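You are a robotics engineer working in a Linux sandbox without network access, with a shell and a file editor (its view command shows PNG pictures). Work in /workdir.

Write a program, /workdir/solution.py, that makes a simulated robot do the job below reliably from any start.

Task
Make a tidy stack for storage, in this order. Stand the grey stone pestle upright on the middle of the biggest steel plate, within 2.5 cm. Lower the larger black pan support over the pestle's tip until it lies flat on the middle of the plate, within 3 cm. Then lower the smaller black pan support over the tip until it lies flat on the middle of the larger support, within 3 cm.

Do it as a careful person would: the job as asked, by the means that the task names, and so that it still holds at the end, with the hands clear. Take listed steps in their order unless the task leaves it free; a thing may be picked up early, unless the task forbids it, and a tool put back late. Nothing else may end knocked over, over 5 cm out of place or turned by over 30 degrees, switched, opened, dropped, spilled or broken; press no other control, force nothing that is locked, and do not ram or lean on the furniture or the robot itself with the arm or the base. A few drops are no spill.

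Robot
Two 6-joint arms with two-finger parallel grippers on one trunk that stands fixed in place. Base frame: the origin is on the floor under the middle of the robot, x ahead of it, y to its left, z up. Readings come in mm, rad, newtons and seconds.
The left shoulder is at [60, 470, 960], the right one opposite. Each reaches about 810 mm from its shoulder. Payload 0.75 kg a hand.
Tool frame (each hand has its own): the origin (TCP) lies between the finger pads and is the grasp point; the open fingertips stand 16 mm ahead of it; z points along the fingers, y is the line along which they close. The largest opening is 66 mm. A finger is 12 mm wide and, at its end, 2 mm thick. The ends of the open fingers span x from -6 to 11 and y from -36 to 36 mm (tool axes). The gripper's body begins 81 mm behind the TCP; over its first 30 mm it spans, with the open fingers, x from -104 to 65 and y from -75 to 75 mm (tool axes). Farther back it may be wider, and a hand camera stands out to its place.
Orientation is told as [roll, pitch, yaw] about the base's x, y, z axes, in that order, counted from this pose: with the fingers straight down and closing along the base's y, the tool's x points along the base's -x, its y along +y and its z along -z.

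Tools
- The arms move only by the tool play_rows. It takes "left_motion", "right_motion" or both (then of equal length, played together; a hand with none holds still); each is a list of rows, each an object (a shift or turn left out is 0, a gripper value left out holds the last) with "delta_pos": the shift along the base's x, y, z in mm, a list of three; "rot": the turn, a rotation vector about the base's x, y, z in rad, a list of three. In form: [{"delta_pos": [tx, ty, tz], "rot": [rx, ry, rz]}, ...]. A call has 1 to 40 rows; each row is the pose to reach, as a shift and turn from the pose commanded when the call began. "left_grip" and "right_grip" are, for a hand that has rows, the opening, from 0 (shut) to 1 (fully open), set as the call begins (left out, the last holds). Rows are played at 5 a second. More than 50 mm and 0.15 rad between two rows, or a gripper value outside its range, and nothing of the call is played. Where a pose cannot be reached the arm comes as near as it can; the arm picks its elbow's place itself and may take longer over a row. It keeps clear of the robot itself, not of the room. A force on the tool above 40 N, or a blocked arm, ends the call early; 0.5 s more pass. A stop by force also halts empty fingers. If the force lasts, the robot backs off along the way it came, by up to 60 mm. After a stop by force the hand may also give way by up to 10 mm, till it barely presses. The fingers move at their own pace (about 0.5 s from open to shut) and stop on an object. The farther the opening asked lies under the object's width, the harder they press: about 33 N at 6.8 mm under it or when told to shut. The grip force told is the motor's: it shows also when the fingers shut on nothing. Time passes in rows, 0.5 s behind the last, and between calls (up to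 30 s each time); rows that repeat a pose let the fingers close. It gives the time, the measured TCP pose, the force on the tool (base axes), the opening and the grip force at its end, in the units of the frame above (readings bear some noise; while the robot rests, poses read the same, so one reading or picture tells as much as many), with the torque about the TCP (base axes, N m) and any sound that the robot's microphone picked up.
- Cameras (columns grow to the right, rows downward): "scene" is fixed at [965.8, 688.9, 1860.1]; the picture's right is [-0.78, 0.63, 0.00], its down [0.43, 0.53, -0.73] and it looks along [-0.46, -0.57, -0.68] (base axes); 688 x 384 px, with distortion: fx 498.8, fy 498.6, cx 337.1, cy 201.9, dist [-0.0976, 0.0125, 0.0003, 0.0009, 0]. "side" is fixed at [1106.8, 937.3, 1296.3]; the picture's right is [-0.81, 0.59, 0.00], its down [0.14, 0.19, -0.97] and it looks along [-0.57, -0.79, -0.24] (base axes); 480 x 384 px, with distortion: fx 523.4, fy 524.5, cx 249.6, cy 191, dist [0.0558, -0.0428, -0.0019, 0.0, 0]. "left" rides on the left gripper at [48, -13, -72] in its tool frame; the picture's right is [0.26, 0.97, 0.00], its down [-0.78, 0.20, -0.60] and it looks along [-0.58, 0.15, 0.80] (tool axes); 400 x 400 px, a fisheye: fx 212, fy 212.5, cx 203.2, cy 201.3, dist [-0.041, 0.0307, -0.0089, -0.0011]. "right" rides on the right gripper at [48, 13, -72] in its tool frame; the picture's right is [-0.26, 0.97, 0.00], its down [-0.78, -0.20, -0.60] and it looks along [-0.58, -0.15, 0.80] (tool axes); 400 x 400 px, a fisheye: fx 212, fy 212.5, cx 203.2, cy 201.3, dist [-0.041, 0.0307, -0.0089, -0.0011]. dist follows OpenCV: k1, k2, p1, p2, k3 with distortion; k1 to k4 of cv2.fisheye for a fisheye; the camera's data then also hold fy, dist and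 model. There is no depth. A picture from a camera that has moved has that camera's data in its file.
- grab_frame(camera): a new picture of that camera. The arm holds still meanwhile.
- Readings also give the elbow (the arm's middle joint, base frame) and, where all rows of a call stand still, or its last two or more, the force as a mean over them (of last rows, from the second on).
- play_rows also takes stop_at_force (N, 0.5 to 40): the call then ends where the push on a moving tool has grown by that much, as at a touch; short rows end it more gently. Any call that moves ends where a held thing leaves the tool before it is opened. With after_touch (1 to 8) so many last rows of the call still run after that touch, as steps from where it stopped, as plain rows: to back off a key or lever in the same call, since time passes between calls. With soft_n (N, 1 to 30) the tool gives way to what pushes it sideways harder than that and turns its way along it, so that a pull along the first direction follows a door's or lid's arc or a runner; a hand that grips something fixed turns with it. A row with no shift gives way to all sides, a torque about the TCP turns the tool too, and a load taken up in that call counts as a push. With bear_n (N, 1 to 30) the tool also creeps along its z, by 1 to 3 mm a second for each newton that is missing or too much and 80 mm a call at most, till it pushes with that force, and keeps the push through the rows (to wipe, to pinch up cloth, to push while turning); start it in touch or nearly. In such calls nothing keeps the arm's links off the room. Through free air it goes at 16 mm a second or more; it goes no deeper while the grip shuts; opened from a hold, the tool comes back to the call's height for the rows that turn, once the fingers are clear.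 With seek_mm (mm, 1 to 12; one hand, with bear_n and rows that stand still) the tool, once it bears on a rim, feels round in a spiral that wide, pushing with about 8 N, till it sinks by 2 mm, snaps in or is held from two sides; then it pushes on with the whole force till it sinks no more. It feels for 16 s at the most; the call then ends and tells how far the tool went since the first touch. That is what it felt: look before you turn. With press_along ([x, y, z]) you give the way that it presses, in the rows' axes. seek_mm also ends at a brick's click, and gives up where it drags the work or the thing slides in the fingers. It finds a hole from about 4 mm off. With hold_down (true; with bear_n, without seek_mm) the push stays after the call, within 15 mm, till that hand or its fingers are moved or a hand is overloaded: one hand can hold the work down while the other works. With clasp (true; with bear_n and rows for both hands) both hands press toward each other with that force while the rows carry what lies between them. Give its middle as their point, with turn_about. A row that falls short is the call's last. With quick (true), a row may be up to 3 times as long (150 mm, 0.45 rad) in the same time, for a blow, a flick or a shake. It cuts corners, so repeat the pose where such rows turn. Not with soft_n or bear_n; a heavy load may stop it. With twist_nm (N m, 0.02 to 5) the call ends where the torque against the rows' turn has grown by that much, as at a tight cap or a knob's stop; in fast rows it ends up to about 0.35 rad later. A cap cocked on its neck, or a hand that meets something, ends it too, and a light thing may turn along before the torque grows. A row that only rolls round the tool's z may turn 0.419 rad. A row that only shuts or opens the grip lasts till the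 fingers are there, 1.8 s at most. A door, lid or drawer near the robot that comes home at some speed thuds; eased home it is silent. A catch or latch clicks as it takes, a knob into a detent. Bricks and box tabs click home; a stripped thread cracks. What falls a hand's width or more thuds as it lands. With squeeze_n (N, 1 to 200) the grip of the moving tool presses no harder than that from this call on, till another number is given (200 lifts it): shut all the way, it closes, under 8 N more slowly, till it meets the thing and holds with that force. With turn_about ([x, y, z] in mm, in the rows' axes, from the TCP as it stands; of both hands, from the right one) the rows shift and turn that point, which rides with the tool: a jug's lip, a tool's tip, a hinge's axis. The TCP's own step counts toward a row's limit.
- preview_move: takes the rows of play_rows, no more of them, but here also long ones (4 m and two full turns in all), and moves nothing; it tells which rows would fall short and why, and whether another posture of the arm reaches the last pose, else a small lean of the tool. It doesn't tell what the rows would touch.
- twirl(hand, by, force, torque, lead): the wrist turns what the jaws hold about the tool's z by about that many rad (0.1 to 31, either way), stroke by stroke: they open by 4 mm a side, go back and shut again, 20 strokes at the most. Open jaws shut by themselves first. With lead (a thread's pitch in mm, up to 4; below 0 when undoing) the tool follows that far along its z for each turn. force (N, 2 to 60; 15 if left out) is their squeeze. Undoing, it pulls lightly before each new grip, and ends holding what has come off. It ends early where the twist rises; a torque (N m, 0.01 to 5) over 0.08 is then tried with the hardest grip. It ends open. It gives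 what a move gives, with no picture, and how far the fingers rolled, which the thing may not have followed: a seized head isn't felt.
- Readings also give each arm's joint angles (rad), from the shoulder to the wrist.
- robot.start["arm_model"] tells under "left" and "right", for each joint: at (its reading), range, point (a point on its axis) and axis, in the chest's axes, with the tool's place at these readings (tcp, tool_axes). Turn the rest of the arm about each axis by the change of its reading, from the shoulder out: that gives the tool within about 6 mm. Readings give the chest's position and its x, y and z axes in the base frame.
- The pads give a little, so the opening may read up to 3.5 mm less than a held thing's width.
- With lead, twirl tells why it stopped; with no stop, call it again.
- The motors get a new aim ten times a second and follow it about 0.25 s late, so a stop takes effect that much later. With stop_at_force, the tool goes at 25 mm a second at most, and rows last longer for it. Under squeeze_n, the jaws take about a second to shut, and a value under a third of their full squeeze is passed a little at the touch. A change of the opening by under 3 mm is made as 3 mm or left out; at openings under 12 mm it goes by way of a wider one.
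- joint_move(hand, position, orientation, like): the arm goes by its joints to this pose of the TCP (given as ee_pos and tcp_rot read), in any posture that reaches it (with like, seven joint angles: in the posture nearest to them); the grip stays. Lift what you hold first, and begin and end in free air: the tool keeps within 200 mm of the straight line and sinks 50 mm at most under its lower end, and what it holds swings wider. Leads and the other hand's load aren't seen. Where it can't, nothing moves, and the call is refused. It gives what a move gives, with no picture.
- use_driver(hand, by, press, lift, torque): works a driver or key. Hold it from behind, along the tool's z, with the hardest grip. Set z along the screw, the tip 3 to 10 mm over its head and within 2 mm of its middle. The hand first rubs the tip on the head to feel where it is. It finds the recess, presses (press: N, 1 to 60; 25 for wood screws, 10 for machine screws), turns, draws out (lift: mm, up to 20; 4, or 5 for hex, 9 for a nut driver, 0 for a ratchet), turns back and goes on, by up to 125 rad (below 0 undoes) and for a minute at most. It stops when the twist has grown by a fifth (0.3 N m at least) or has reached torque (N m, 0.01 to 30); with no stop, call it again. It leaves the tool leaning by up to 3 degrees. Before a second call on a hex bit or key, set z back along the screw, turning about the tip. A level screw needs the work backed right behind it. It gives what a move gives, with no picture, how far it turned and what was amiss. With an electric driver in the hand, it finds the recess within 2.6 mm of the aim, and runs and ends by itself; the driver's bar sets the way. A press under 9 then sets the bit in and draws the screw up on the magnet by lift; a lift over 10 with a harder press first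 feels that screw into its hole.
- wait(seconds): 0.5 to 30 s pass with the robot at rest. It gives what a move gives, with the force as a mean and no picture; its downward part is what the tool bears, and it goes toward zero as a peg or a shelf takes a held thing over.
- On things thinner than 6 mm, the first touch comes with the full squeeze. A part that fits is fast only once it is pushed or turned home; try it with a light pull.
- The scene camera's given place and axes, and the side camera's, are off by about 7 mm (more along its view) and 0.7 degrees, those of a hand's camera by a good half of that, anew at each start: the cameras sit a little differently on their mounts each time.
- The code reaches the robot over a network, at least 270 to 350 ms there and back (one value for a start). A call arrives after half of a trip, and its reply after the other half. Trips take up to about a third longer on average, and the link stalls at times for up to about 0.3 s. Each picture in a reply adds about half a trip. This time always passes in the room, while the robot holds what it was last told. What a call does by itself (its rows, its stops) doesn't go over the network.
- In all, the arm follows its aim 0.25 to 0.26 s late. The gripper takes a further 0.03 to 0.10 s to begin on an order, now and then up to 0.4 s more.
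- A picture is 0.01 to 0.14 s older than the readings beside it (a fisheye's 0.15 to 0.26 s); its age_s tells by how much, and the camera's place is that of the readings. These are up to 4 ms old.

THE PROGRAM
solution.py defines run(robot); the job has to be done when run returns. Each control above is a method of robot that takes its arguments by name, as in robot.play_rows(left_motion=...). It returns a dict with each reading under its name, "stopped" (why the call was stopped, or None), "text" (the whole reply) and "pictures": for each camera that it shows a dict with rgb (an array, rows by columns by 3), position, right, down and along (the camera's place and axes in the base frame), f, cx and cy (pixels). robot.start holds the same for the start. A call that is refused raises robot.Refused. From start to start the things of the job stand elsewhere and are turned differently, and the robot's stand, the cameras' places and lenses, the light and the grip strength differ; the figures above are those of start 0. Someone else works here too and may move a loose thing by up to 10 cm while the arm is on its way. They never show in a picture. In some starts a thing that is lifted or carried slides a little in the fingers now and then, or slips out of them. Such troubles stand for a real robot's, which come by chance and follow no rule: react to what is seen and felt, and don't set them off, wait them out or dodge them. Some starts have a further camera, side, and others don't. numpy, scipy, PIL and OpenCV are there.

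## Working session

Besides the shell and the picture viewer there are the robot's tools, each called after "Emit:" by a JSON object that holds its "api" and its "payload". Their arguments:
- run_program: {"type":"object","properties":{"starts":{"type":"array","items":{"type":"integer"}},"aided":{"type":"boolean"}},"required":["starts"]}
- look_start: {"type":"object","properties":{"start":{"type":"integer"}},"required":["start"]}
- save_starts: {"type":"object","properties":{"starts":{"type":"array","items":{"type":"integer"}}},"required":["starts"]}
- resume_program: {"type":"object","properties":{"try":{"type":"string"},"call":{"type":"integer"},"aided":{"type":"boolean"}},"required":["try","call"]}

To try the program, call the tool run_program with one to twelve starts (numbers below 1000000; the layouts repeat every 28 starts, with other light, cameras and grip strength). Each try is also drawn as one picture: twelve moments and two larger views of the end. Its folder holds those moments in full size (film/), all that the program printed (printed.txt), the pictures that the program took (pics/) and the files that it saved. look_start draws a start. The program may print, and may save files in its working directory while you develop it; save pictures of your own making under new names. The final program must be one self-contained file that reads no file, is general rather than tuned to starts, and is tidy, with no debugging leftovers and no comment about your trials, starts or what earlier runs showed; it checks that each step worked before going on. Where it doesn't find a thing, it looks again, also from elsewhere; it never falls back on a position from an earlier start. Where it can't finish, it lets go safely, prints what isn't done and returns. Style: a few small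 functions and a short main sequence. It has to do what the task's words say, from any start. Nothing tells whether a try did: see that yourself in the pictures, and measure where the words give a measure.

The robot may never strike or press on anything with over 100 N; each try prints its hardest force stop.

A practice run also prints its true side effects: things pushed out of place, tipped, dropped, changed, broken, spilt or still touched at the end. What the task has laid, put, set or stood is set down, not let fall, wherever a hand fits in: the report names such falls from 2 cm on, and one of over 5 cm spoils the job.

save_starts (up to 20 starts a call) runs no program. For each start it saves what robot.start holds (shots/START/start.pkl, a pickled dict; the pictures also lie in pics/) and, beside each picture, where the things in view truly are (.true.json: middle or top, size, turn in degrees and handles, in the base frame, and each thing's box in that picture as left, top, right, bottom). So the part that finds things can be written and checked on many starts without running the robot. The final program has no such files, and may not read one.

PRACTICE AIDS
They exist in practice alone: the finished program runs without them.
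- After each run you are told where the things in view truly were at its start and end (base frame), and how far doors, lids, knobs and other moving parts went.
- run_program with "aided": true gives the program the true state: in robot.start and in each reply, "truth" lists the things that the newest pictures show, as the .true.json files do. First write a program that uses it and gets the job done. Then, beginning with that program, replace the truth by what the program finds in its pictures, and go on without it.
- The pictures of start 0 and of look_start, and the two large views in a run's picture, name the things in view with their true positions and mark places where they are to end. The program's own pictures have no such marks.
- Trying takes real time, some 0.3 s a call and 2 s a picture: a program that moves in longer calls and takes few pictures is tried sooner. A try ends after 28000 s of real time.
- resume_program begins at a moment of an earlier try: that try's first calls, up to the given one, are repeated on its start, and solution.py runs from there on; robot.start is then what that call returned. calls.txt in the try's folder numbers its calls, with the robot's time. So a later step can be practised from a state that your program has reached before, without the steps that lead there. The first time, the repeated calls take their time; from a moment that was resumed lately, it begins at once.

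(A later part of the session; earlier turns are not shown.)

```bash
cd /workdir && head -90 runs/015_start5/printed.txt | cut -c1-250; grep -n "Trying\|Not done" runs/015_*/printed.txt
```

```text
      fit fingers r=0.32 at [ 280.7   87.3 1078.1] tilt [-0.3  0.6] yaw -180 moved [ 3.2  1.9 -1.9 -0.  -0.   0. ] 
      fit fingers r=0.34 at [ 368.  -306.3 1077. ] tilt [-0.4 -0.3] yaw -180 moved [ 1.6 -3.5 -4.4 -0.   0.  -0. ] 
[1] t=3.7 left n=13 d=[ 42.5 184.6  40. ] r=[ -4.2  -9.6 -39.9] -> [323.0, 267.4, 1119.2] F=[10.6, -8.8, 6.8] w=66.0 gf=0.0 q=[37.  1. 91. -3.]    
[2] t=7.0 right n=12 d=[-46.4  32.8  38.6] r=[ 3.9 -9.9 39.8] -> [323.1, -268.3, 1116.0] F=[12.9, 8.0, 9.5] w=66.0 gf=0.3 q=[37.  1. 90. -3.]    
   [5] locate n=285 [ 4.   5.7 -1.9  0.4  1.4 -0.9] cam z=323
   [5] locate n=361 [-7.6  7.6  0.   0.3 -1.3  0.3] cam z=325
   [7] locate n=659 [-0.1  0.3  0.1  0.   0.   0. ] cam z=322
   [8] locate n=385 [-0.   0.3 -0.1 -0.   0.   0. ] cam z=324
      search plate r=0.49 at [617.  -40.8 858. ] tilt [0. 0.] yaw -0   | true[620.0, -40.0, 872.0] tilt 0 yaw 90.0 err [-3.  -0.8 -2. ]
      search pestle r=0.31 at [393.4 -20.1 859.7] tilt [0. 0.] yaw -0   | true[395.0, -17.0, 936.0] tilt 0 yaw -33.0 err [-1.6 -3.1 -0.3]
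      search larger support r=0.40 at [ 500.2 -398.   859.2] tilt [-0.  0.] yaw 138   | true[503.0, -398.0, 878.0] tilt 0 yaw -177.0 err [-2.8  0.  -0.3]
      search smaller support r=0.42 at [419.2 287.5 858.7] tilt [-0. -0.] yaw 136   | true[419.0, 291.0, 878.0] tilt 0 yaw -89.0 err [ 0.2 -3.5 -0.8]
      fit pestle r=0.32 at [393.6 -20.9 861.1] tilt [0.3 1.4] yaw -0 moved [ 0.2 -0.8  1.4 -1.4  0.3 -0. ]  | true[395.0, -17.0, 936.0] tilt 0 yaw -33.0 err [-1.  -2.1  1.1]
      fit larger support r=0.41 at [ 500.2 -398.   859. ] tilt [-0.2 -0.6] yaw 138 moved [ 0.   0.  -0.2  0.6 -0.2  0. ]  | true[503.0, -398.0, 878.0] tilt 0 yaw -177.0 err [-2.9 -0.1 -0.5]
      fit smaller support r=0.42 at [419.8 287.2 857.9] tilt [-1.3  0.1] yaw 136 moved [ 0.5 -0.3 -0.8 -0.1 -1.3  0.2]  | true[419.0, 291.0, 878.0] tilt 0 yaw -89.0 err [ 0.3 -3.7 -1.6]
[9] t=36.0 right n=18 d=[-24.3 243.8 -16.7] r=[ 16.5 -44.9 -38.4] -> [294.9, -27.7, 1101.6] F=[-1.4, -19.8, -5.7] w=66.0 gf=0.1 q=[ 81. -57.  81.  88.]    
   [10] locate n=362 [-3.1 -0.7  2.3 -0.5  1.2  0.6] cam z=243
      fit pestle r=0.35 at [395.4 -18.6 859. ] tilt [-0.  0.] yaw -0 moved [ 2.   1.5 -0.7 -0.  -0.  -0. ]  | true[395.0, -17.0, 936.0] tilt 0 yaw -33.0 err [ 0.4 -1.6 -1. ]
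[11] t=40.3 right n=9 d=[ 55.    4.4 -93.4] r=[ 0.3  0.1 -1.8] -> [348.6, -21.9, 1012.6] F=[-1.0, 2.0, 5.6] w=66.0 gf=0.1 q=[ 75. -60.  70.  98.]    
   [12] locate n=270 [-0.7  0.1  0.2 -0.   0.3  0.1] cam z=154
      fit pestle r=0.38 at [400.3 -19.2 858.3] tilt [0. 0.] yaw -0 moved [ 5.  -0.7 -0.7  0.   0.  -0. ]  | true[395.0, -17.0, 936.0] tilt 0 yaw -33.0 err [ 5.3 -2.2 -1.7]
[13] t=44.2 right n=8 d=[ 53.   -2.5 -34.8] r=[-0.4 -0.1  0.1] -> [400.3, -27.4, 972.9] F=[-7.9, -16.5, 1.0] w=66.0 gf=0.1 q=[ 69. -63.  63.  98.]    
[14] t=45.5 right n=2 d=[1.3 3.  4.9] r=[ 0.5 -0.2  0.3] -> [402.4, -24.2, 977.7] F=[-8.1, -17.4, -0.3] w=66.0 gf=0.0 q=[ 69. -63.  63.  98.]    
   [15] locate n=177 [-0.3 -0.1 -0.  -0.  -0.   0. ] cam z=119
      fit pestle r=0.40 at [396.9 -19.2 860.5] tilt [-0.  0.] yaw -0 moved [-3.4  0.   2.3 -0.  -0.   0. ]  | true[395.0, -17.0, 936.0] tilt 0 yaw -33.0 err [ 1.9 -2.2  0.5]
[16] t=47.9 right n=2 d=[-3.9 -0.1  2.3] r=[ 0.1  0.1 -0.1] -> [401.5, -24.1, 976.9] F=[-4.7, -15.0, -3.5] w=66.0 gf=0.0 q=[ 69. -62.  63.  98.]    
[17] t=49.2 right n=2 d=[-3.  -0.2  3.1] r=[ 0.2 -0.2 -0.1] -> [397.7, -22.7, 977.5] F=[0.5, -2.7, -1.5] w=66.0 gf=0.1 q=[ 69. -62.  64.  98.]    
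[18] t=50.4 right n=2 d=[ 0.8 -1.6  2.5] r=[ 0.2 -0.2  0. ] -> [398.0, -22.8, 977.8] F=[4.6, 12.5, 1.6] w=66.0 gf=0.1 q=[ 69. -62.  64.  98.]    
   [19] locate n=180 [-0.2 -0.1 -0.4 -0.  -0.1  0. ] cam z=118
      fit pestle r=0.41 at [398.  -19.6 861.3] tilt [ 0. -0.] yaw -0 moved [ 1.1 -0.4  0.7  0.   0.   0. ]  | true[395.0, -17.0, 936.0] tilt 0 yaw -33.0 err [ 3.  -2.6  1.3]
[20] t=53.5 right n=3 d=[0. 0. 0.] r=[0. 0. 0.] -> [397.9, -23.0, 977.7] F=[2.7, 3.4, -0.9] w=27.5 gf=21.8 q=[ 69. -63.  64.  98.] {'squeeze_n': 200, 'right_grip': 0}   
[21] t=56.3 right n=8 d=[ 0.  0. 65.] r=[0. 0. 0.] -> [399.0, -20.8, 1029.7] F=[1.8, 2.2, 1.2] w=0.0 gf=17.6 q=[ 69. -59.  69.  88.]  stopped in row 8 (right hand): the held thing left the tool; the commanded pose is now the measured one  
[22] t=58.1 right n=3 d=[0. 0. 0.] r=[0. 0. 0.] -> [399.0, -20.8, 1029.6] F=[0.0, 0.7, 1.2] w=66.0 gf=0.1 q=[ 69. -59.  69.  88.] {'squeeze_n': 200, 'right_grip': 1}   
[23] t=61.0 right n=10 d=[-58.7   1.   53.2] r=[0. 0. 0.] -> [342.7, -16.8, 1067.6] F=[1.5, 1.3, -8.8] w=66.0 gf=0.0 q=[ 76. -58.  78.  86.]    
Trying again: stopped in row 8 (right hand): the held thing left the tool; the commanded pose is now the measured one
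[24] t=65.4 right n=18 d=[ -16.8 -258.3   52.4] r=[-13.5  45.9  36.5] -> [326.3, -275.7, 1134.7] F=[0.5, 1.5, -7.9] w=66.0 gf=0.2 q=[36.  1. 94. -1.]    
   [26] locate n=672 [-1.8  2.   2.  -0.4 -0.4  0.1] cam z=324
   [27] locate n=402 [ 2.4 -0.8 -0.9  0.7 -1.5 -0.9] cam z=344
      fit plate r=0.48 at [616.8 -41.2 857.6] tilt [0. 0.] yaw -0 moved [-0.2 -0.4 -0.4  0.   0.   0. ]  | true[620.0, -40.0, 872.0] tilt 0 yaw 90.0 err [-3.2 -1.2 -2.4]
      fit pestle r=0.31 at [394.1 -17.2 861.3] tilt [ 0. -0.] yaw -0 moved [-4.   2.4 -0.   0.   0.  -0. ]  | true[394.0, -19.0, 936.0] tilt 0 yaw -32.0 err [0.1 1.8 1.3]
      fit larger support r=0.40 at [ 500.2 -398.   859.1] tilt [-0.  0.] yaw 138 moved [ 0.  -0.1 -0.1  0.   0.   0. ]  | true[503.0, -398.0, 878.0] tilt 0 yaw -177.0 err [-2.8 -0.  -0.4]
      fit smaller support r=0.42 at [419.2 287.3 858.6] tilt [-0. -0.] yaw 136 moved [-0.1 -0.2 -0.1  0.  -0.  -0.1]  | true[419.0, 291.0, 878.0] tilt 0 yaw -89.0 err [ 0.2 -3.7 -0.9]
      fit pestle r=0.31 at [394.2 -17.2 861.6] tilt [0.  0.5] yaw -0 moved [ 0.2 -0.   0.3 -0.5  0.   0.1]  | true[394.0, -19.0, 936.0] tilt 0 yaw -32.0 err [0.3 2.5 1.6]
      fit larger support r=0.40 at [ 500.2 -398.   859. ] tilt [-0.  -0.6] yaw 138 moved [ 0.  -0.  -0.2  0.6 -0.   0. ]  | true[503.0, -398.0, 878.0] tilt 0 yaw -177.0 err [-2.8 -0.2 -0.5]
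      fit smaller support r=0.42 at [419.7 287.2 858.2] tilt [-1.1  0.1] yaw 136 moved [ 0.5 -0.1 -0.5 -0.1 -1.1  0.1]  | true[419.0, 291.0, 878.0] tilt 0 yaw -89.0 err [ 0.4 -3.8 -1.3]
[28] t=77.0 right n=17 d=[-27.3 254.6 -34.7] r=[ 15.1 -45.5 -35.8] -> [296.9, -24.8, 1105.7] F=[-1.7, -19.5, -6.1] w=66.0 gf=0.1 q=[ 81. -57.  82.  87.]    
   [29] locate n=363 [-3.9 -0.5  1.7 -0.6  1.3  0.8] cam z=247
      fit pestle r=0.34 at [391.2 -19.8 860.4] tilt [ 0. -0.] yaw -0 moved [-2.9 -2.6 -0.9 -0.   0.   0. ]  | true[394.0, -19.0, 936.0] tilt 0 yaw -32.0 err [-2.8 -0.8  0.4]
[30] t=81.4 right n=9 d=[ 49.    0.2 -96.2] r=[-0.2  0.1 -1.3] -> [343.7, -23.8, 1015.1] F=[0.3, 3.2, 5.3] w=66.0 gf=0.2 q=[ 76. -60.  70.  98.]    
[31] t=82.6 right n=2 d=[ 2.2 -0.8 -5.6] r=[-0.4  0.2  0. ] -> [345.9, -23.9, 1007.9] F=[-0.7, -1.6, 3.3] w=66.0 gf=0.1 q=[ 75. -61.  70.  99.]    
   [32] locate n=270 [-0.6  0.4 -0.1 -0.   0.2  0.1] cam z=149
      fit pestle r=0.42 at [398.2 -20.9 857.9] tilt [ 0. -0.] yaw -0 moved [ 7.  -1.1 -2.5 -0.  -0.  -0. ]  | true[394.0, -19.0, 936.0] tilt 0 yaw -32.0 err [ 4.2 -1.9 -2.1]
[33] t=86.5 right n=8 d=[ 53.8  -2.4 -30.3] r=[-0.  -0.   0.1] -> [398.1, -29.5, 973.2] F=[-7.7, -15.8, 1.1] w=66.0 gf=0.1 q=[ 69. -63.  63.  98.]    
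[34] t=87.8 right n=2 d=[1.6 3.2 4.4] r=[ 0.7 -0.2  0.2] -> [401.0, -26.1, 978.7] F=[-7.6, -17.3, -1.1] w=66.0 gf=0.1 q=[ 69. -62.  63.  98.]    
   [35] locate n=182 [-0.6 -0.1 -0.  -0.  -0.  -0. ] cam z=120
      fit pestle r=0.40 at [394.7 -20.7 860. ] tilt [0. 0.] yaw -0 moved [-3.4  0.2  2.1 -0.  -0.  -0. ]  | true[394.0, -19.0, 936.0] tilt 0 yaw -32.0 err [ 0.7 -1.7 -0. ]
[36] t=90.3 right n=2 d=[-4.2  0.1  0.9] r=[ 0.1 -0.1 -0.2] -> [399.6, -24.6, 978.9] F=[0.5, -2.3, 1.0] w=66.0 gf=0.1 q=[ 69. -62.  63.  98.]    
[37] t=91.5 right n=2 d=[-2.8 -1.4  0.7] r=[-0.2 -0.1 -0.1] -> [396.7, -24.8, 976.1] F=[4.2, 7.4, 1.5] w=66.0 gf=0.0 q=[ 69. -62.  63.  99.]    
[38] t=92.8 right n=2 d=[ 0.1 -1.2  3.5] r=[-0.1 -0.1 -0.1] -> [396.7, -25.6, 975.9] F=[4.6, 9.7, 0.2] w=66.0 gf=0.0 q=[ 69. -63.  64.  98.]    
   [39] locate n=184 [ 0.1 -0.1 -0.  -0.   0.  -0.1] cam z=117
      fit pestle r=0.42 at [394.8 -20.7 859.9] tilt [-0.  0.] yaw -0 moved [ 0.1 -0.  -0.1 -0.  -0.   0. ]  | true[394.0, -19.0, 936.0] tilt 0 yaw -32.0 err [ 0.8 -1.7 -0.1]
[40] t=96.0 right n=3 d=[0. 0. 0.] r=[0. 0. 0.] -> [396.4, -26.0, 975.7] F=[3.0, 4.7, 0.1] w=27.7 gf=22.2 q=[ 69. -63.  64.  98.] {'squeeze_n': 200, 'right_grip': 0}   
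[41] t=98.5 right n=8 d=[ 0.  0. 65.] r=[0. 0. 0.] -> [395.7, -23.9, 1015.7] F=[1.6, 2.3, -13.6] w=27.8 gf=22.2 q=[ 69. -58.  69.  89.]    
[42] t=100.1 right n=4 d=[ 0.7 -2.1 25. ] r=[ 2.4 -1.1 -0.1] -> [396.3, -24.1, 1040.2] F=[0.6, 1.1, -13.3] w=27.8 gf=21.9 q=[ 69. -58.  70.  88.]    
   [44] locate n=657 [ 0.3  0.3 -0.1 -0.1 -0.1  0. ] cam z=324
   [45] locate n=195 [ 1.  -0.1  1.6  0.2 -0.3 -0.1] cam z=183
      fit pestle r=0.32 at [393.  -20.  908.6] tilt [-0.2 -0.1] yaw -1 moved [ -0.4   0.2 -17.7   0.5  -1.2  -0.2]  | true[393.0, -19.0, 981.0] tilt 1 yaw -31.0 err [-0.2 -1.1  3.6]
      fit plate r=0.45 at [616.9 -40.7 858. ] tilt [0. 0.] yaw -0 moved [ 0.1  0.5  0.4  0.   0.  -0. ]  | true[620.0, -40.0, 872.0] tilt 0 yaw 90.0 err [-3.1 -0.7 -2. ]
[46] t=108.5 right n=18 d=[224.  -21.4  15.5] r=[-0.2  0.2 30.6] -> [620.2, -48.0, 1075.6] F=[-26.1, -20.0, -13.5] w=27.2 gf=22.4 q=[ 39. -11.  41.  17.]    
[47] t=109.9 right n=3 d=[  0.1   2.5 -19.9] r=[-3.1 -2.   0.1] -> [621.1, -47.8, 1060.0] F=[4.3, 3.8, 3.8] w=27.2 gf=22.1 q=[ 40. -16.  38.  18.]    
   [49] locate n=654 [ 0. -0. -0. -0. -0. -0.] cam z=324
   [50] locate n=50 [-2.3 -3.2 -3.8 -0.2 -1.8 -0.6] cam z=199
      fit pestle r=0.46 at [622.4 -47.6 922. ] tilt [-3.3 -0. ] yaw 29 moved [ 2.2 -1.  -5.3 -0.2 -1.4  0. ]  | true[620.0, -46.0, 1000.0] tilt 4 yaw -3.0 err [-2.1 -1.6 -2.1]
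      fit plate r=0.38 at [617.5 -41.  858.1] tilt [0. 0.] yaw -0 moved [ 0.6 -0.2  0.1 -0.  -0.   0. ]  | true[620.0, -40.0, 872.0] tilt 0 yaw 90.0 err [-2.5 -1.  -1.9]
[51] t=114.9 right n=3 d=[3.3 6.7 2.2] r=[-0.1  3.3  0.7] -> [623.5, -39.5, 1057.9] F=[-28.1, -22.5, -13.1] w=27.2 gf=22.0 q=[ 40. -11.  45.  14.]    
[52] t=116.1 right n=2 d=[ 0.9 -1.6  4.3] r=[ 0.6  0.1 -0.2] -> [624.9, -41.1, 1058.2] F=[-11.7, -8.0, -5.2] w=27.2 gf=22.4 q=[ 39. -10.  45.  14.]    
[53] t=117.4 right n=2 d=[-0.5 -0.   4. ] r=[ 0.2 -0.3 -0.2] -> [625.6, -41.9, 1060.0] F=[-23.2, -20.3, -13.9] w=27.2 gf=22.3 q=[ 39. -11.  46.  15.]    
   [55] locate n=663 [ 0.  -0.1 -0.1  0.   0.   0. ] cam z=324
   [56] locate n=58 [-0.1 -0.7  0.5  0.2 -0.4 -0.1] cam z=205
      fit pestle r=0.43 at [619.2 -42.8 924. ] tilt [0.1 0.4] yaw 30 moved [ 0.1 -0.7  1.  -0.6  0.3 -0.1]  | true[621.0, -40.0, 1002.0] tilt 0 yaw -2.0 err [-1.6 -2.3 -2. ]
      fit plate r=0.39 at [617.4 -40.9 858. ] tilt [0. 0.] yaw -0 moved [-0.2  0.  -0.  -0.  -0.   0. ]  | true[620.0, -40.0, 872.0] tilt 0 yaw 90.0 err [-2.6 -0.9 -2. ]
[57] t=123.4 right n=8 d=[ -2.2   0.9 -45. ] r=[ 0.4 -0.1  0.4] -> [624.8, -41.1, 1001.5] F=[19.5, 17.0, 0.0] w=27.2 gf=21.6 q=[ 39. -13.  36.  18.]    
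[58] t=125.0 right n=3 d=[-1.4  0.1 13.5] r=[ 1.  -1.   0.3] -> [623.6, -39.7, 998.4] F=[0.9, -0.8, -0.9] w=27.2 gf=22.0 q=[ 39. -12.  35.  17.]  stopped in row 3 (right hand): the force on the tool passed its limit at 40 N (the readings are from aft
[59] t=127.2 right n=7 d=[ 0.   0.  59.5] r=[0. 0. 0.] -> [623.5, -39.7, 1057.6] F=[-29.0, -23.8, -14.0] w=27.2 gf=22.2 q=[39. -9. 48. 14.]    
[60] t=129.1 right n=22 d=[-225.7   19.2    0.3] r=[ -0.1  -2.4 -30.3] -> [612.3, -35.8, 1017.1] F=[-23.0, -20.6, -10.4] w=27.2 gf=21.9 q=[ 41. -14.  46.  19.]  stopped in row 5 (right hand): the force on the tool passed its limit at 40 N (the readin
Trying again: stopped in row 5 (right hand): the force on the tool passed its limit at 40 N (the readings are from after the stop); the commanded pose is now the measured one
[61] t=133.7 right n=19 d=[-285.1 -234.3  100.8] r=[-22.9  34.5  11. ] -> [334.0, -266.5, 1129.8] F=[14.3, 10.3, 4.6] w=26.6 gf=21.9 q=[36.  1. 94. -2.]    
   [63] locate n=669 [-0.1  0.1 -0.2  0.   0.  -0. ] cam z=324
   [64] locate n=296 [ 6.8  3.5 -1.6  0.5  1.1 -0.1] cam z=338
      fit plate r=0.41 at [616.9 -41.  857.3] tilt [0. 0.] yaw -0 moved [-0.4 -0.  -0.7 -0.   0.   0. ]  | true[620.0, -40.0, 872.0] tilt 0 yaw 90.0 err [-3.1 -1.  -2.7]
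runs/015_start2/printed.txt:35:Trying again: stopped in row 8 (left hand): the held thing left the tool; the commanded pose is now the measured one
runs/015_start2/printed.txt:113:Trying again: stopped in row 8 (right hand): the held thing left the tool; the commanded pose is now the measured one
runs/015_start2/printed.txt:138:Trying again: stopped in row 8 (right hand): the held thing left the tool; the commanded pose is now the measured one
runs/015_start5/printed.txt:35:Trying again: stopped in row 8 (right hand): the held thing left the tool; the commanded pose is now the measured one
runs/015_start5/printed.txt:86:Trying again: stopped in row 5 (right hand): the force on the tool passed its limit at 40 N (the readings are from after the stop); the commanded pose is now the measured one
runs/015_start5/printed.txt:112:Trying again: the pestle has been moved
runs/015_start5/printed.txt:132:Trying again: the pestle has been moved
runs/015_start5/printed.txt:150:Trying again: the pestle has been moved
runs/015_start5/printed.txt:182:Trying again: the pestle has been moved
runs/015_start5/printed.txt:205:Trying again: the pestle has been moved
runs/015_start5/printed.txt:223:Trying again: the pestle has been moved
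runs/015_start5/printed.txt:255:Trying again: the pestle has been moved
runs/015_start5/printed.txt:256:Not done: pestle, larger support, smaller support
runs/015_start6/printed.txt:51:Trying again: the hand did not get where it should
```

View /workdir/runs/015_start5/film.png

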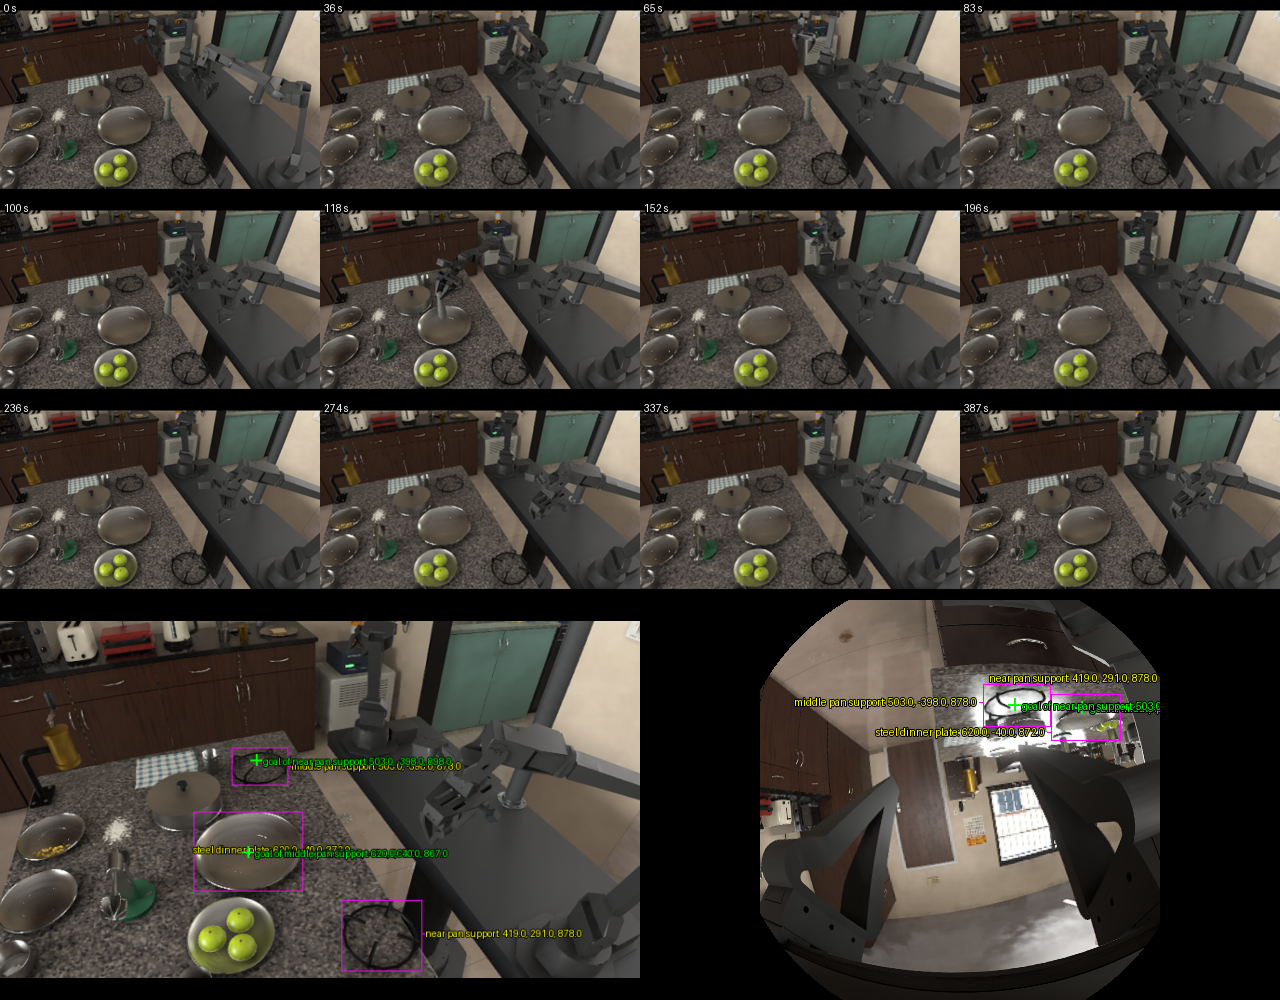

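```bash
cd /workdir && sed -n 91,112p runs/015_start5/printed.txt | cut -c1-200; echo ======; sed -n 26,52p runs/015_start6/printed.txt | cut -c1-230; echo =====; sed -n '26,36p;104,114p;130,139p' runs/015_start2/printed.txt | cut -c1-230
```

```text
      fit pestle r=0.09 at [397.2 -18.6 860.3] tilt [-0.  0.] yaw -0 moved [ 2.4  2.1  0.3 -0.   0.   0. ]  | true[331.0, -266.0, 1071.0] tilt 8 yaw 5.0 err [  66.2  247.4 -134.7]
      search pestle r=0.15 at [310.4 -26.8 860.4] tilt [-0.  0.] yaw -0   | true[331.0, -266.0, 1071.0] tilt 8 yaw 5.0 err [ -20.6  239.2 -134.6]
      search pestle r=0.31 at [ 258.6 -466.2  860.3] tilt [-0.  0.] yaw 0   | true[331.0, -266.0, 1071.0] tilt 8 yaw 5.0 err [ -72.4 -200.2 -134.7]
      fit larger support r=0.40 at [ 500.  -398.5  858.8] tilt [-0.  0.] yaw 138 moved [-0.1 -0.4 -0.3 -0.  -0.  -0. ]  | true[503.0, -398.0, 878.0] tilt 0 yaw -177.0 err [-3.  -0.5 -0.7]
      fit smaller support r=0.41 at [419.6 287.5 858.6] tilt [-0. -0.] yaw 136 moved [ 0.4  0.1  0.  -0.   0.   0.2]  | true[419.0, 291.0, 878.0] tilt 0 yaw -89.0 err [ 0.6 -3.5 -0.9]
      fit pestle r=0.34 at [ 259.5 -467.   862.2] tilt [-2.1  3. ] yaw -0 moved [ 0.9 -0.8  1.9 -3.  -2.1 -0.2]  | true[331.0, -266.0, 1071.0] tilt 8 yaw 5.0 err [ -74.3 -197.  -132.9]
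      fit larger support r=0.41 at [ 500.1 -398.3  858.7] tilt [-0.1 -0.6] yaw 138 moved [ 0.1  0.1 -0.1  0.6 -0.1 -0. ]  | true[503.0, -398.0, 878.0] tilt 0 yaw -177.0 err [-2.9 -0.5 -0.8]
      fit smaller support r=0.41 at [419.8 287.3 858.5] tilt [-1.2 -0.1] yaw 136 moved [ 0.3 -0.1 -0.2  0.1 -1.2 -0. ]  | true[419.0, 291.0, 878.0] tilt 0 yaw -89.0 err [ 0.5 -3.7 -1.1]
[65] t=152.2 right n=30 d=[-122.2 -120.3  -29.5] r=[-10.  -52.6 -92.9] -> [206.8, -390.2, 1112.6] F=[2.4, 1.0, 0.5] w=25.9 gf=21.6 q=[ 75. -45. 121. 125.]    
[66] t=153.4 right n=2 d=[  5.    3.4 -12.3] r=[-0.8  1.9 -0.8] -> [210.5, -388.1, 1100.7] F=[-0.7, -1.2, 0.2] w=25.9 gf=22.3 q=[ 73. -43. 119. 125.]    
   [67] locate n=136 [-0.6 -0.2 -4.2  0.2  1.9  0.6] cam z=236
      fit pestle r=0.17 at [ 254.  -468.8  860.2] tilt [-0.  0.] yaw 0 moved [-4.6 -2.6 -0.1 -0.  -0.   0. ]  | true[197.0, -368.0, 1032.0] tilt 9 yaw -97.0 err [  57.  -100.8  -95.8]
      search pestle r=0.35 at [ 317.  -597.8  859.7] tilt [0. 0.] yaw -0   | true[197.0, -368.0, 1032.0] tilt 9 yaw -97.0 err [ 120.  -229.8  -96.3]
[68] t=157.0 right n=5 d=[  0.    0.  -34.8] r=[0. 0. 0.] -> [210.6, -387.9, 1066.0] F=[-0.6, 0.9, 3.0] w=25.9 gf=22.3 q=[ 73. -41. 114. 130.]    
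[69] t=162.2 right n=22 d=[ 105.7 -210.4   -0.1] r=[ 0.3 -1.8 -0.3] -> [312.7, -597.2, 1058.0] F=[-10.8, 1.7, -7.0] w=25.9 gf=22.1 q=[  7. -60.  64.  92.]    
[70] t=163.5 right n=2 d=[ 3.6 -1.1  7.9] r=[-0.5 -0.7  0.2] -> [316.8, -599.2, 1065.4] F=[-11.0, -0.8, -9.0] w=25.9 gf=22.0 q=[  6. -61.  64.  91.]    
[71] t=166.1 right n=9 d=[ -0.5   0.9 -80. ] r=[-0.  -0.1 -0. ] -> [318.3, -598.3, 992.2] F=[0.2, 1.5, 4.9] w=25.9 gf=21.9 q=[  7. -71.  57. 111.]    
[72] t=167.4 right n=2 d=[-2.   0.  -6.8] r=[0.1 0.7 0. ] -> [316.7, -598.0, 985.6] F=[-0.8, 3.6, 4.7] w=25.9 gf=21.6 q=[  7. -71.  56. 112.]    
[73] t=170.3 right n=3 d=[0. 0. 0.] r=[0. 0. 0.] -> [315.9, -598.0, 984.5] F=[-2.7, 0.4, 0.9] w=65.9 gf=0.0 q=[  7. -71.  56. 112.] {'squeeze_n': 200, 'right_grip': 1}   ['heard: thud']
[74] t=173.1 right n=10 d=[-29.3  50.9  53.1] r=[0. 0. 0.] -> [288.1, -548.6, 1033.0] F=[3.1, -2.6, -9.0] w=65.9 gf=0.2 q=[ 26. -60.  78. 105.]    
[75] t=174.9 right n=5 d=[ 0.   0.  72.9] r=[0. 0. 0.] -> [289.2, -547.6, 1105.0] F=[3.7, -1.6, -9.0] w=65.9 gf=0.0 q=[ 26. -58.  86.  92.]    
Trying again: the pestle has been moved
======
[16] t=48.3 left n=3 d=[0. 0. 0.] r=[0. 0. 0.] -> [383.0, 22.2, 979.5] F=[-4.9, 11.4, 1.5] w=27.0 gf=33.0 q=[ 70. -62.  61. 100.] {'squeeze_n': 200, 'left_grip': 0}   
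[17] t=50.7 left n=8 d=[ 0.  0. 65.] r=[0. 0. 0.] -> [384.3, 17.5, 1013.7] F=[0.7, -1.5, -12.5] w=27.0 gf=32.5 q=[ 70. -57.  66.  89.]    
[18] t=52.5 left n=5 d=[-1.3  4.7 30.8] r=[-2.6 -1.5 -0. ] -> [383.5, 22.4, 1046.7] F=[3.5, -9.1, -8.8] w=27.0 gf=33.0 q=[ 70. -57.  67.  89.]    
   [20] locate n=206 [-0.8 -0.  -0.5 -0.   0.1  0. ] cam z=186
   [21] locate n=617 [-1.6 -1.2  2.1  0.3 -0.4 -0. ] cam z=324
      fit pestle r=0.42 at [391.3  25.9 926.7] tilt [-0.9 -1. ] yaw -1 moved [ 1.1  1.  -1.2  1.2 -1.  -0.9]  | true[389.0, 24.0, 1004.0] tilt 0 yaw -92.0 err [ 1.1  0.6 -1.3]
      fit plate r=0.47 at [570.9   9.8 856.7] tilt [-0. -0.] yaw -1 moved [ 0.5 -0.3 -0.7  0.  -0.   0. ]  | true[570.0, 10.0, 872.0] tilt 0 yaw 90.0 err [ 0.9 -0.2 -3.3]
[22] t=60.4 left n=15 d=[182.  -13.6  -2.7] r=[ -0.7   1.2 -29.3] -> [563.5, 10.6, 1059.9] F=[-16.3, 15.5, -8.5] w=27.0 gf=32.9 q=[ 45. -16.  36.  27.]    
[23] t=61.9 left n=3 d=[  2.   -1.8 -15.9] r=[ 1.9 -1.9  0.1] -> [568.1, 11.4, 1046.8] F=[4.0, -3.9, 3.6] w=27.0 gf=32.9 q=[ 45. -20.  35.  29.]    
   [25] locate n=34 [-1.1 -2.2 -3.5 -0.1  0.4 -0.4] cam z=185
   [26] locate n=616 [-0.1 -0.1  0.3  0.  -0.   0. ] cam z=324
      fit pestle r=0.47 at [571.2   8.6 920.9] tilt [0.7 0.2] yaw -30 moved [ 0.3 -0.7 -1.8 -0.   0.1  0.4]  | true[571.0, 10.0, 998.0] tilt 2 yaw -122.0 err [ 1.1 -1.2 -1.1]
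      fit plate r=0.41 at [570.6  10.2 856.8] tilt [-0. -0.] yaw -1 moved [-0.3  0.4  0.1 -0.  -0.   0. ]  | true[570.0, 10.0, 872.0] tilt 0 yaw 90.0 err [ 0.6  0.2 -3.2]
[27] t=66.8 left n=2 d=[-2.1  1.3  3.1] r=[ 0.2 -0.7 -0.2] -> [567.7, 11.8, 1039.8] F=[9.9, -9.3, 2.9] w=27.0 gf=32.8 q=[ 45. -21.  34.  29.]    
[28] t=68.2 left n=3 d=[-1.7  0.9 10.1] r=[-0.5 -0.7  0.2] -> [567.6, 11.8, 1039.8] F=[7.7, -6.4, -4.5] w=27.0 gf=33.0 q=[ 45. -21.  34.  29.]    
[29] t=69.7 left n=3 d=[-1.6  0.9 10.1] r=[-0.7 -0.4 -0.1] -> [566.0, 11.2, 1037.4] F=[21.2, -23.5, -1.7] w=27.0 gf=33.4 q=[ 46. -22.  34.  30.]    
[30] t=71.3 left n=4 d=[ 0.   0.  27.3] r=[0. 0. 0.] -> [565.9, 10.3, 1068.6] F=[-2.4, 4.4, -12.7] w=27.0 gf=33.0 q=[ 46. -19.  39.  27.]    
[31] t=75.7 left n=18 d=[-181.5   14.6   -3.9] r=[ 0.5 -1.9 29.4] -> [381.9, 20.5, 1077.7] F=[7.1, -15.4, -4.1] w=27.0 gf=33.1 q=[ 72. -60.  70.  85.]    
[32] t=77.1 left n=3 d=[  2.5   4.4 -13. ] r=[-1.8  3.   0.6] -> [383.3, 25.4, 1065.1] F=[7.1, -22.9, -1.5] w=27.0 gf=33.0 q=[ 71. -58.  69.  87.]    
[33] t=79.8 left n=9 d=[  1.1  -0.5 -81.4] r=[-0.6  0.7 -0.5] -> [382.6, 32.2, 1007.4] F=[-0.3, -2.2, 2.1] w=27.0 gf=33.0 q=[ 70. -62.  61. 100.]    
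[34] t=81.4 left n=4 d=[  1.8  -7.3 -23.7] r=[ 2.6  0.5 -0.1] -> [384.1, 28.3, 979.6] F=[-5.6, 16.7, -1.5] w=27.0 gf=33.3 q=[ 70. -62.  61. 100.]    
[35] t=82.6 left n=2 d=[ 0.3 -3.4  4.1] r=[-0.3 -0.1 -0. ] -> [384.6, 23.0, 983.1] F=[-4.4, 18.7, -4.7] w=27.0 gf=33.3 q=[ 70. -62.  62.  99.]    
[36] t=84.3 left n=3 d=[0. 0. 0.] r=[0. 0. 0.] -> [385.2, 22.1, 985.3] F=[-2.8, 11.5, -0.6] w=66.0 gf=0.2 q=[ 70. -62.  62.  99.] {'squeeze_n': 200, 'left_grip': 1}   
[37] t=87.1 left n=10 d=[-58.9   0.4  52.8] r=[0. 0. 0.] -> [328.9, 20.4, 1023.3] F=[1.3, -1.5, -7.0] w=66.0 gf=0.0 q=[ 77. -59.  71.  96.]    
[38] t=88.9 left n=5 d=[ 0.   0.  81.4] r=[0. 0. 0.] -> [329.8, 15.8, 1104.5] F=[0.7, 0.3, -7.3] w=66.0 gf=0.1 q=[ 77. -56.  79.  83.]    
Trying again: the hand did not get where it should
[39] t=93.3 left n=18 d=[-13.2 254.8  20.2] r=[ 15.2  45.8 -36.6] -> [316.3, 273.4, 1139.9] F=[-0.8, -1.1, -8.6] w=66.0 gf=0.2 q=[36.  3. 96.  0.]    
=====
[16] t=48.8 left n=2 d=[-4.3 -0.6 -0.4] r=[ 0.2 -0.1  0.1] -> [372.7, 113.8, 985.8] F=[-0.9, 7.2, 1.9] w=66.1 gf=0.1 q=[ 68. -70.  56. 106.]    
[17] t=50.1 left n=2 d=[-1.4  1.4 -1.4] r=[0.3 0.  0.1] -> [372.2, 113.5, 985.6] F=[2.0, -4.0, 3.2] w=66.1 gf=0.1 q=[ 68. -70.  56. 106.]    
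[18] t=51.4 left n=2 d=[-0.9  1.7 -1.2] r=[0.3 0.1 0.1] -> [371.2, 115.5, 982.8] F=[2.2, -3.2, 2.0] w=66.1 gf=0.0 q=[ 68. -70.  56. 107.]    
   [19] locate n=123 [-0.5  0.2  0.  -0.1 -0.1 -0. ] cam z=119
      fit pestle r=0.47 at [378.5 121.3 859.9] tilt [0. 0.] yaw 0 moved [ 1.2  0.1  1.  -0.   0.  -0. ]  | true[378.0, 122.0, 936.0] tilt 0 yaw 140.0 err [ 0.5 -0.7 -0.1]
[20] t=54.3 left n=3 d=[0. 0. 0.] r=[0. 0. 0.] -> [370.9, 115.6, 982.5] F=[1.9, 0.8, 1.5] w=27.6 gf=33.2 q=[ 68. -70.  56. 107.] {'squeeze_n': 200, 'left_grip': 0}   
[21] t=57.2 left n=8 d=[ 0.  0. 65.] r=[0. 0. 0.] -> [370.8, 114.7, 1035.7] F=[-1.8, 2.8, -1.3] w=0.0 gf=26.3 q=[ 68. -64.  61.  94.]  stopped in row 8 (left hand): the held thing left the tool; the commanded pose is now the measu
[22] t=59.5 left n=3 d=[0. 0. 0.] r=[0. 0. 0.] -> [370.9, 114.7, 1035.9] F=[-0.3, 4.0, -0.8] w=66.1 gf=0.1 q=[ 68. -64.  61.  94.] {'squeeze_n': 200, 'left_grip': 1}   
[23] t=62.5 left n=10 d=[-58.3  -0.8  53.7] r=[0. 0. 0.] -> [314.6, 111.4, 1079.2] F=[2.0, -0.1, -8.2] w=66.1 gf=0.2 q=[ 76. -60.  72.  90.]    
Trying again: stopped in row 8 (left hand): the held thing left the tool; the commanded pose is now the measured one
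[24] t=66.7 left n=17 d=[  4.1 152.5  46.3] r=[ 13.6  45.1 -36.5] -> [316.0, 266.4, 1140.6] F=[-9.1, 5.6, -10.9] w=66.1 gf=0.0 q=[37.  3. 92. -3.]    
      fit larger support r=0.51 at [ 440.7 -367.8  858.7] tilt [-0.  0.] yaw 141 moved [-0.4 -1.3  0.4 -0.  -0.   1. ]  | true[438.0, -371.0, 878.0] tilt 0 yaw -174.0 err [ 2.7  3.2 -0.8]
[71] t=161.0 right n=9 d=[ 14.7 -14.7 -65.4] r=[0.  1.7 2.4] -> [393.1, -321.5, 899.1] F=[1.6, 4.4, 5.4] w=66.1 gf=0.1 q=[ 53. -75.  68. 142.]    
   [72] locate n=0 [0. 0. 0. 0. 0. 0.] cam z=25
      fit larger support r=0.43 at [ 439.8 -365.7  857.2] tilt [-0.  0.] yaw 141 moved [-0.9  2.  -1.5  0.   0.   0.3]  | true[438.0, -371.0, 878.0] tilt 0 yaw -174.0 err [ 1.8  5.3 -2.3]
[73] t=166.4 right n=7 d=[0. 0. 0.] r=[0. 0. 0.] -> [393.0, -322.1, 897.2] F=[-0.1, 2.4, 5.5] w=9.8 gf=16.7 q=[ 53. -75.  68. 142.] {'squeeze_n': 18, 'right_grip': 0}   
[74] t=169.3 right n=12 d=[  0.   0. 115.] r=[0. 0. 0.] -> [390.6, -325.3, 970.5] F=[-1.8, -1.1, 0.8] w=0.0 gf=25.8 q=[ 53. -69.  73. 125.]  stopped in row 8 (right hand): the held thing left the tool; the commanded pose is now th
[75] t=171.2 right n=3 d=[0. 0. 0.] r=[0. 0. 0.] -> [390.6, -325.3, 970.5] F=[-1.5, -1.5, 0.9] w=66.1 gf=0.0 q=[ 53. -69.  73. 125.] {'squeeze_n': 200, 'right_grip': 1}   
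[76] t=174.1 right n=10 d=[-47.4  39.4  48.3] r=[0. 0. 0.] -> [344.5, -286.7, 1010.9] F=[2.0, -2.2, -9.2] w=66.1 gf=0.0 q=[ 64. -62.  85. 120.]    
[77] t=176.2 right n=6 d=[ 0.   0.  93.6] r=[0. 0. 0.] -> [344.7, -283.1, 1103.2] F=[1.4, 0.0, -9.7] w=66.1 gf=0.0 q=[ 64. -61.  94. 104.]    
Trying again: stopped in row 8 (right hand): the held thing left the tool; the commanded pose is now the measured one
[78] t=182.3 right n=26 d=[-27.9  22.7  21.3] r=[ 3.  55.9 71.2] -> [315.8, -262.8, 1134.0] F=[-10.7, -6.0, -12.3] w=66.1 gf=0.0 q=[36.  5. 92. -3.]    
[86] t=203.8 right n=9 d=[ 14.5 -15.3 -63.9] r=[0.3 1.3 2.1] -> [381.7, -321.7, 898.1] F=[0.4, 4.7, 5.8] w=66.1 gf=0.2 q=[ 55. -74.  69. 143.]    
   [87] locate n=0 [0. 0. 0. 0. 0. 0.] cam z=24
      fit larger support r=0.41 at [ 427.3 -365.6  856.9] tilt [-0. -0.] yaw 141 moved [-1.2  1.9 -1.7  0.   0.  -0. ]  | true[425.0, -371.0, 878.0] tilt 0 yaw -175.0 err [ 2.3  5.4 -2.6]
[88] t=209.3 right n=7 d=[0. 0. 0.] r=[0. 0. 0.] -> [381.9, -322.8, 896.7] F=[1.1, 3.5, 5.3] w=9.8 gf=20.7 q=[ 55. -74.  69. 143.] {'squeeze_n': 18, 'right_grip': 0}   
[89] t=212.1 right n=12 d=[  0.   0. 115.] r=[0. 0. 0.] -> [379.7, -326.0, 967.7] F=[-0.2, 1.8, 0.6] w=0.0 gf=14.1 q=[ 55. -69.  74. 127.]  stopped in row 8 (right hand): the held thing left the tool; the commanded pose is now the
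[90] t=214.0 right n=3 d=[0. 0. 0.] r=[0. 0. 0.] -> [379.7, -326.0, 967.7] F=[-0.6, -2.2, 0.2] w=66.1 gf=0.0 q=[ 55. -69.  74. 127.] {'squeeze_n': 200, 'right_grip': 1}   
[91] t=216.9 right n=10 d=[-47.4  39.8  47.7] r=[0. 0. 0.] -> [334.2, -286.7, 1008.2] F=[0.9, -2.1, -9.2] w=66.1 gf=0.1 q=[ 66. -61.  86. 122.]    
[92] t=219.0 right n=6 d=[ 0.   0.  96.3] r=[0. 0. 0.] -> [334.4, -283.5, 1102.5] F=[1.1, -1.7, -8.9] w=66.1 gf=0.0 q=[ 66. -61.  95. 105.]    
Trying again: stopped in row 8 (right hand): the held thing left the tool; the commanded pose is now the measured one
[93] t=225.1 right n=26 d=[-17.7  22.8  22. ] r=[ 2.8 56.4 71.9] -> [314.4, -263.5, 1133.3] F=[-10.8, -6.1, -11.3] w=66.1 gf=0.1 q=[36.  5. 92. -3.]    
```

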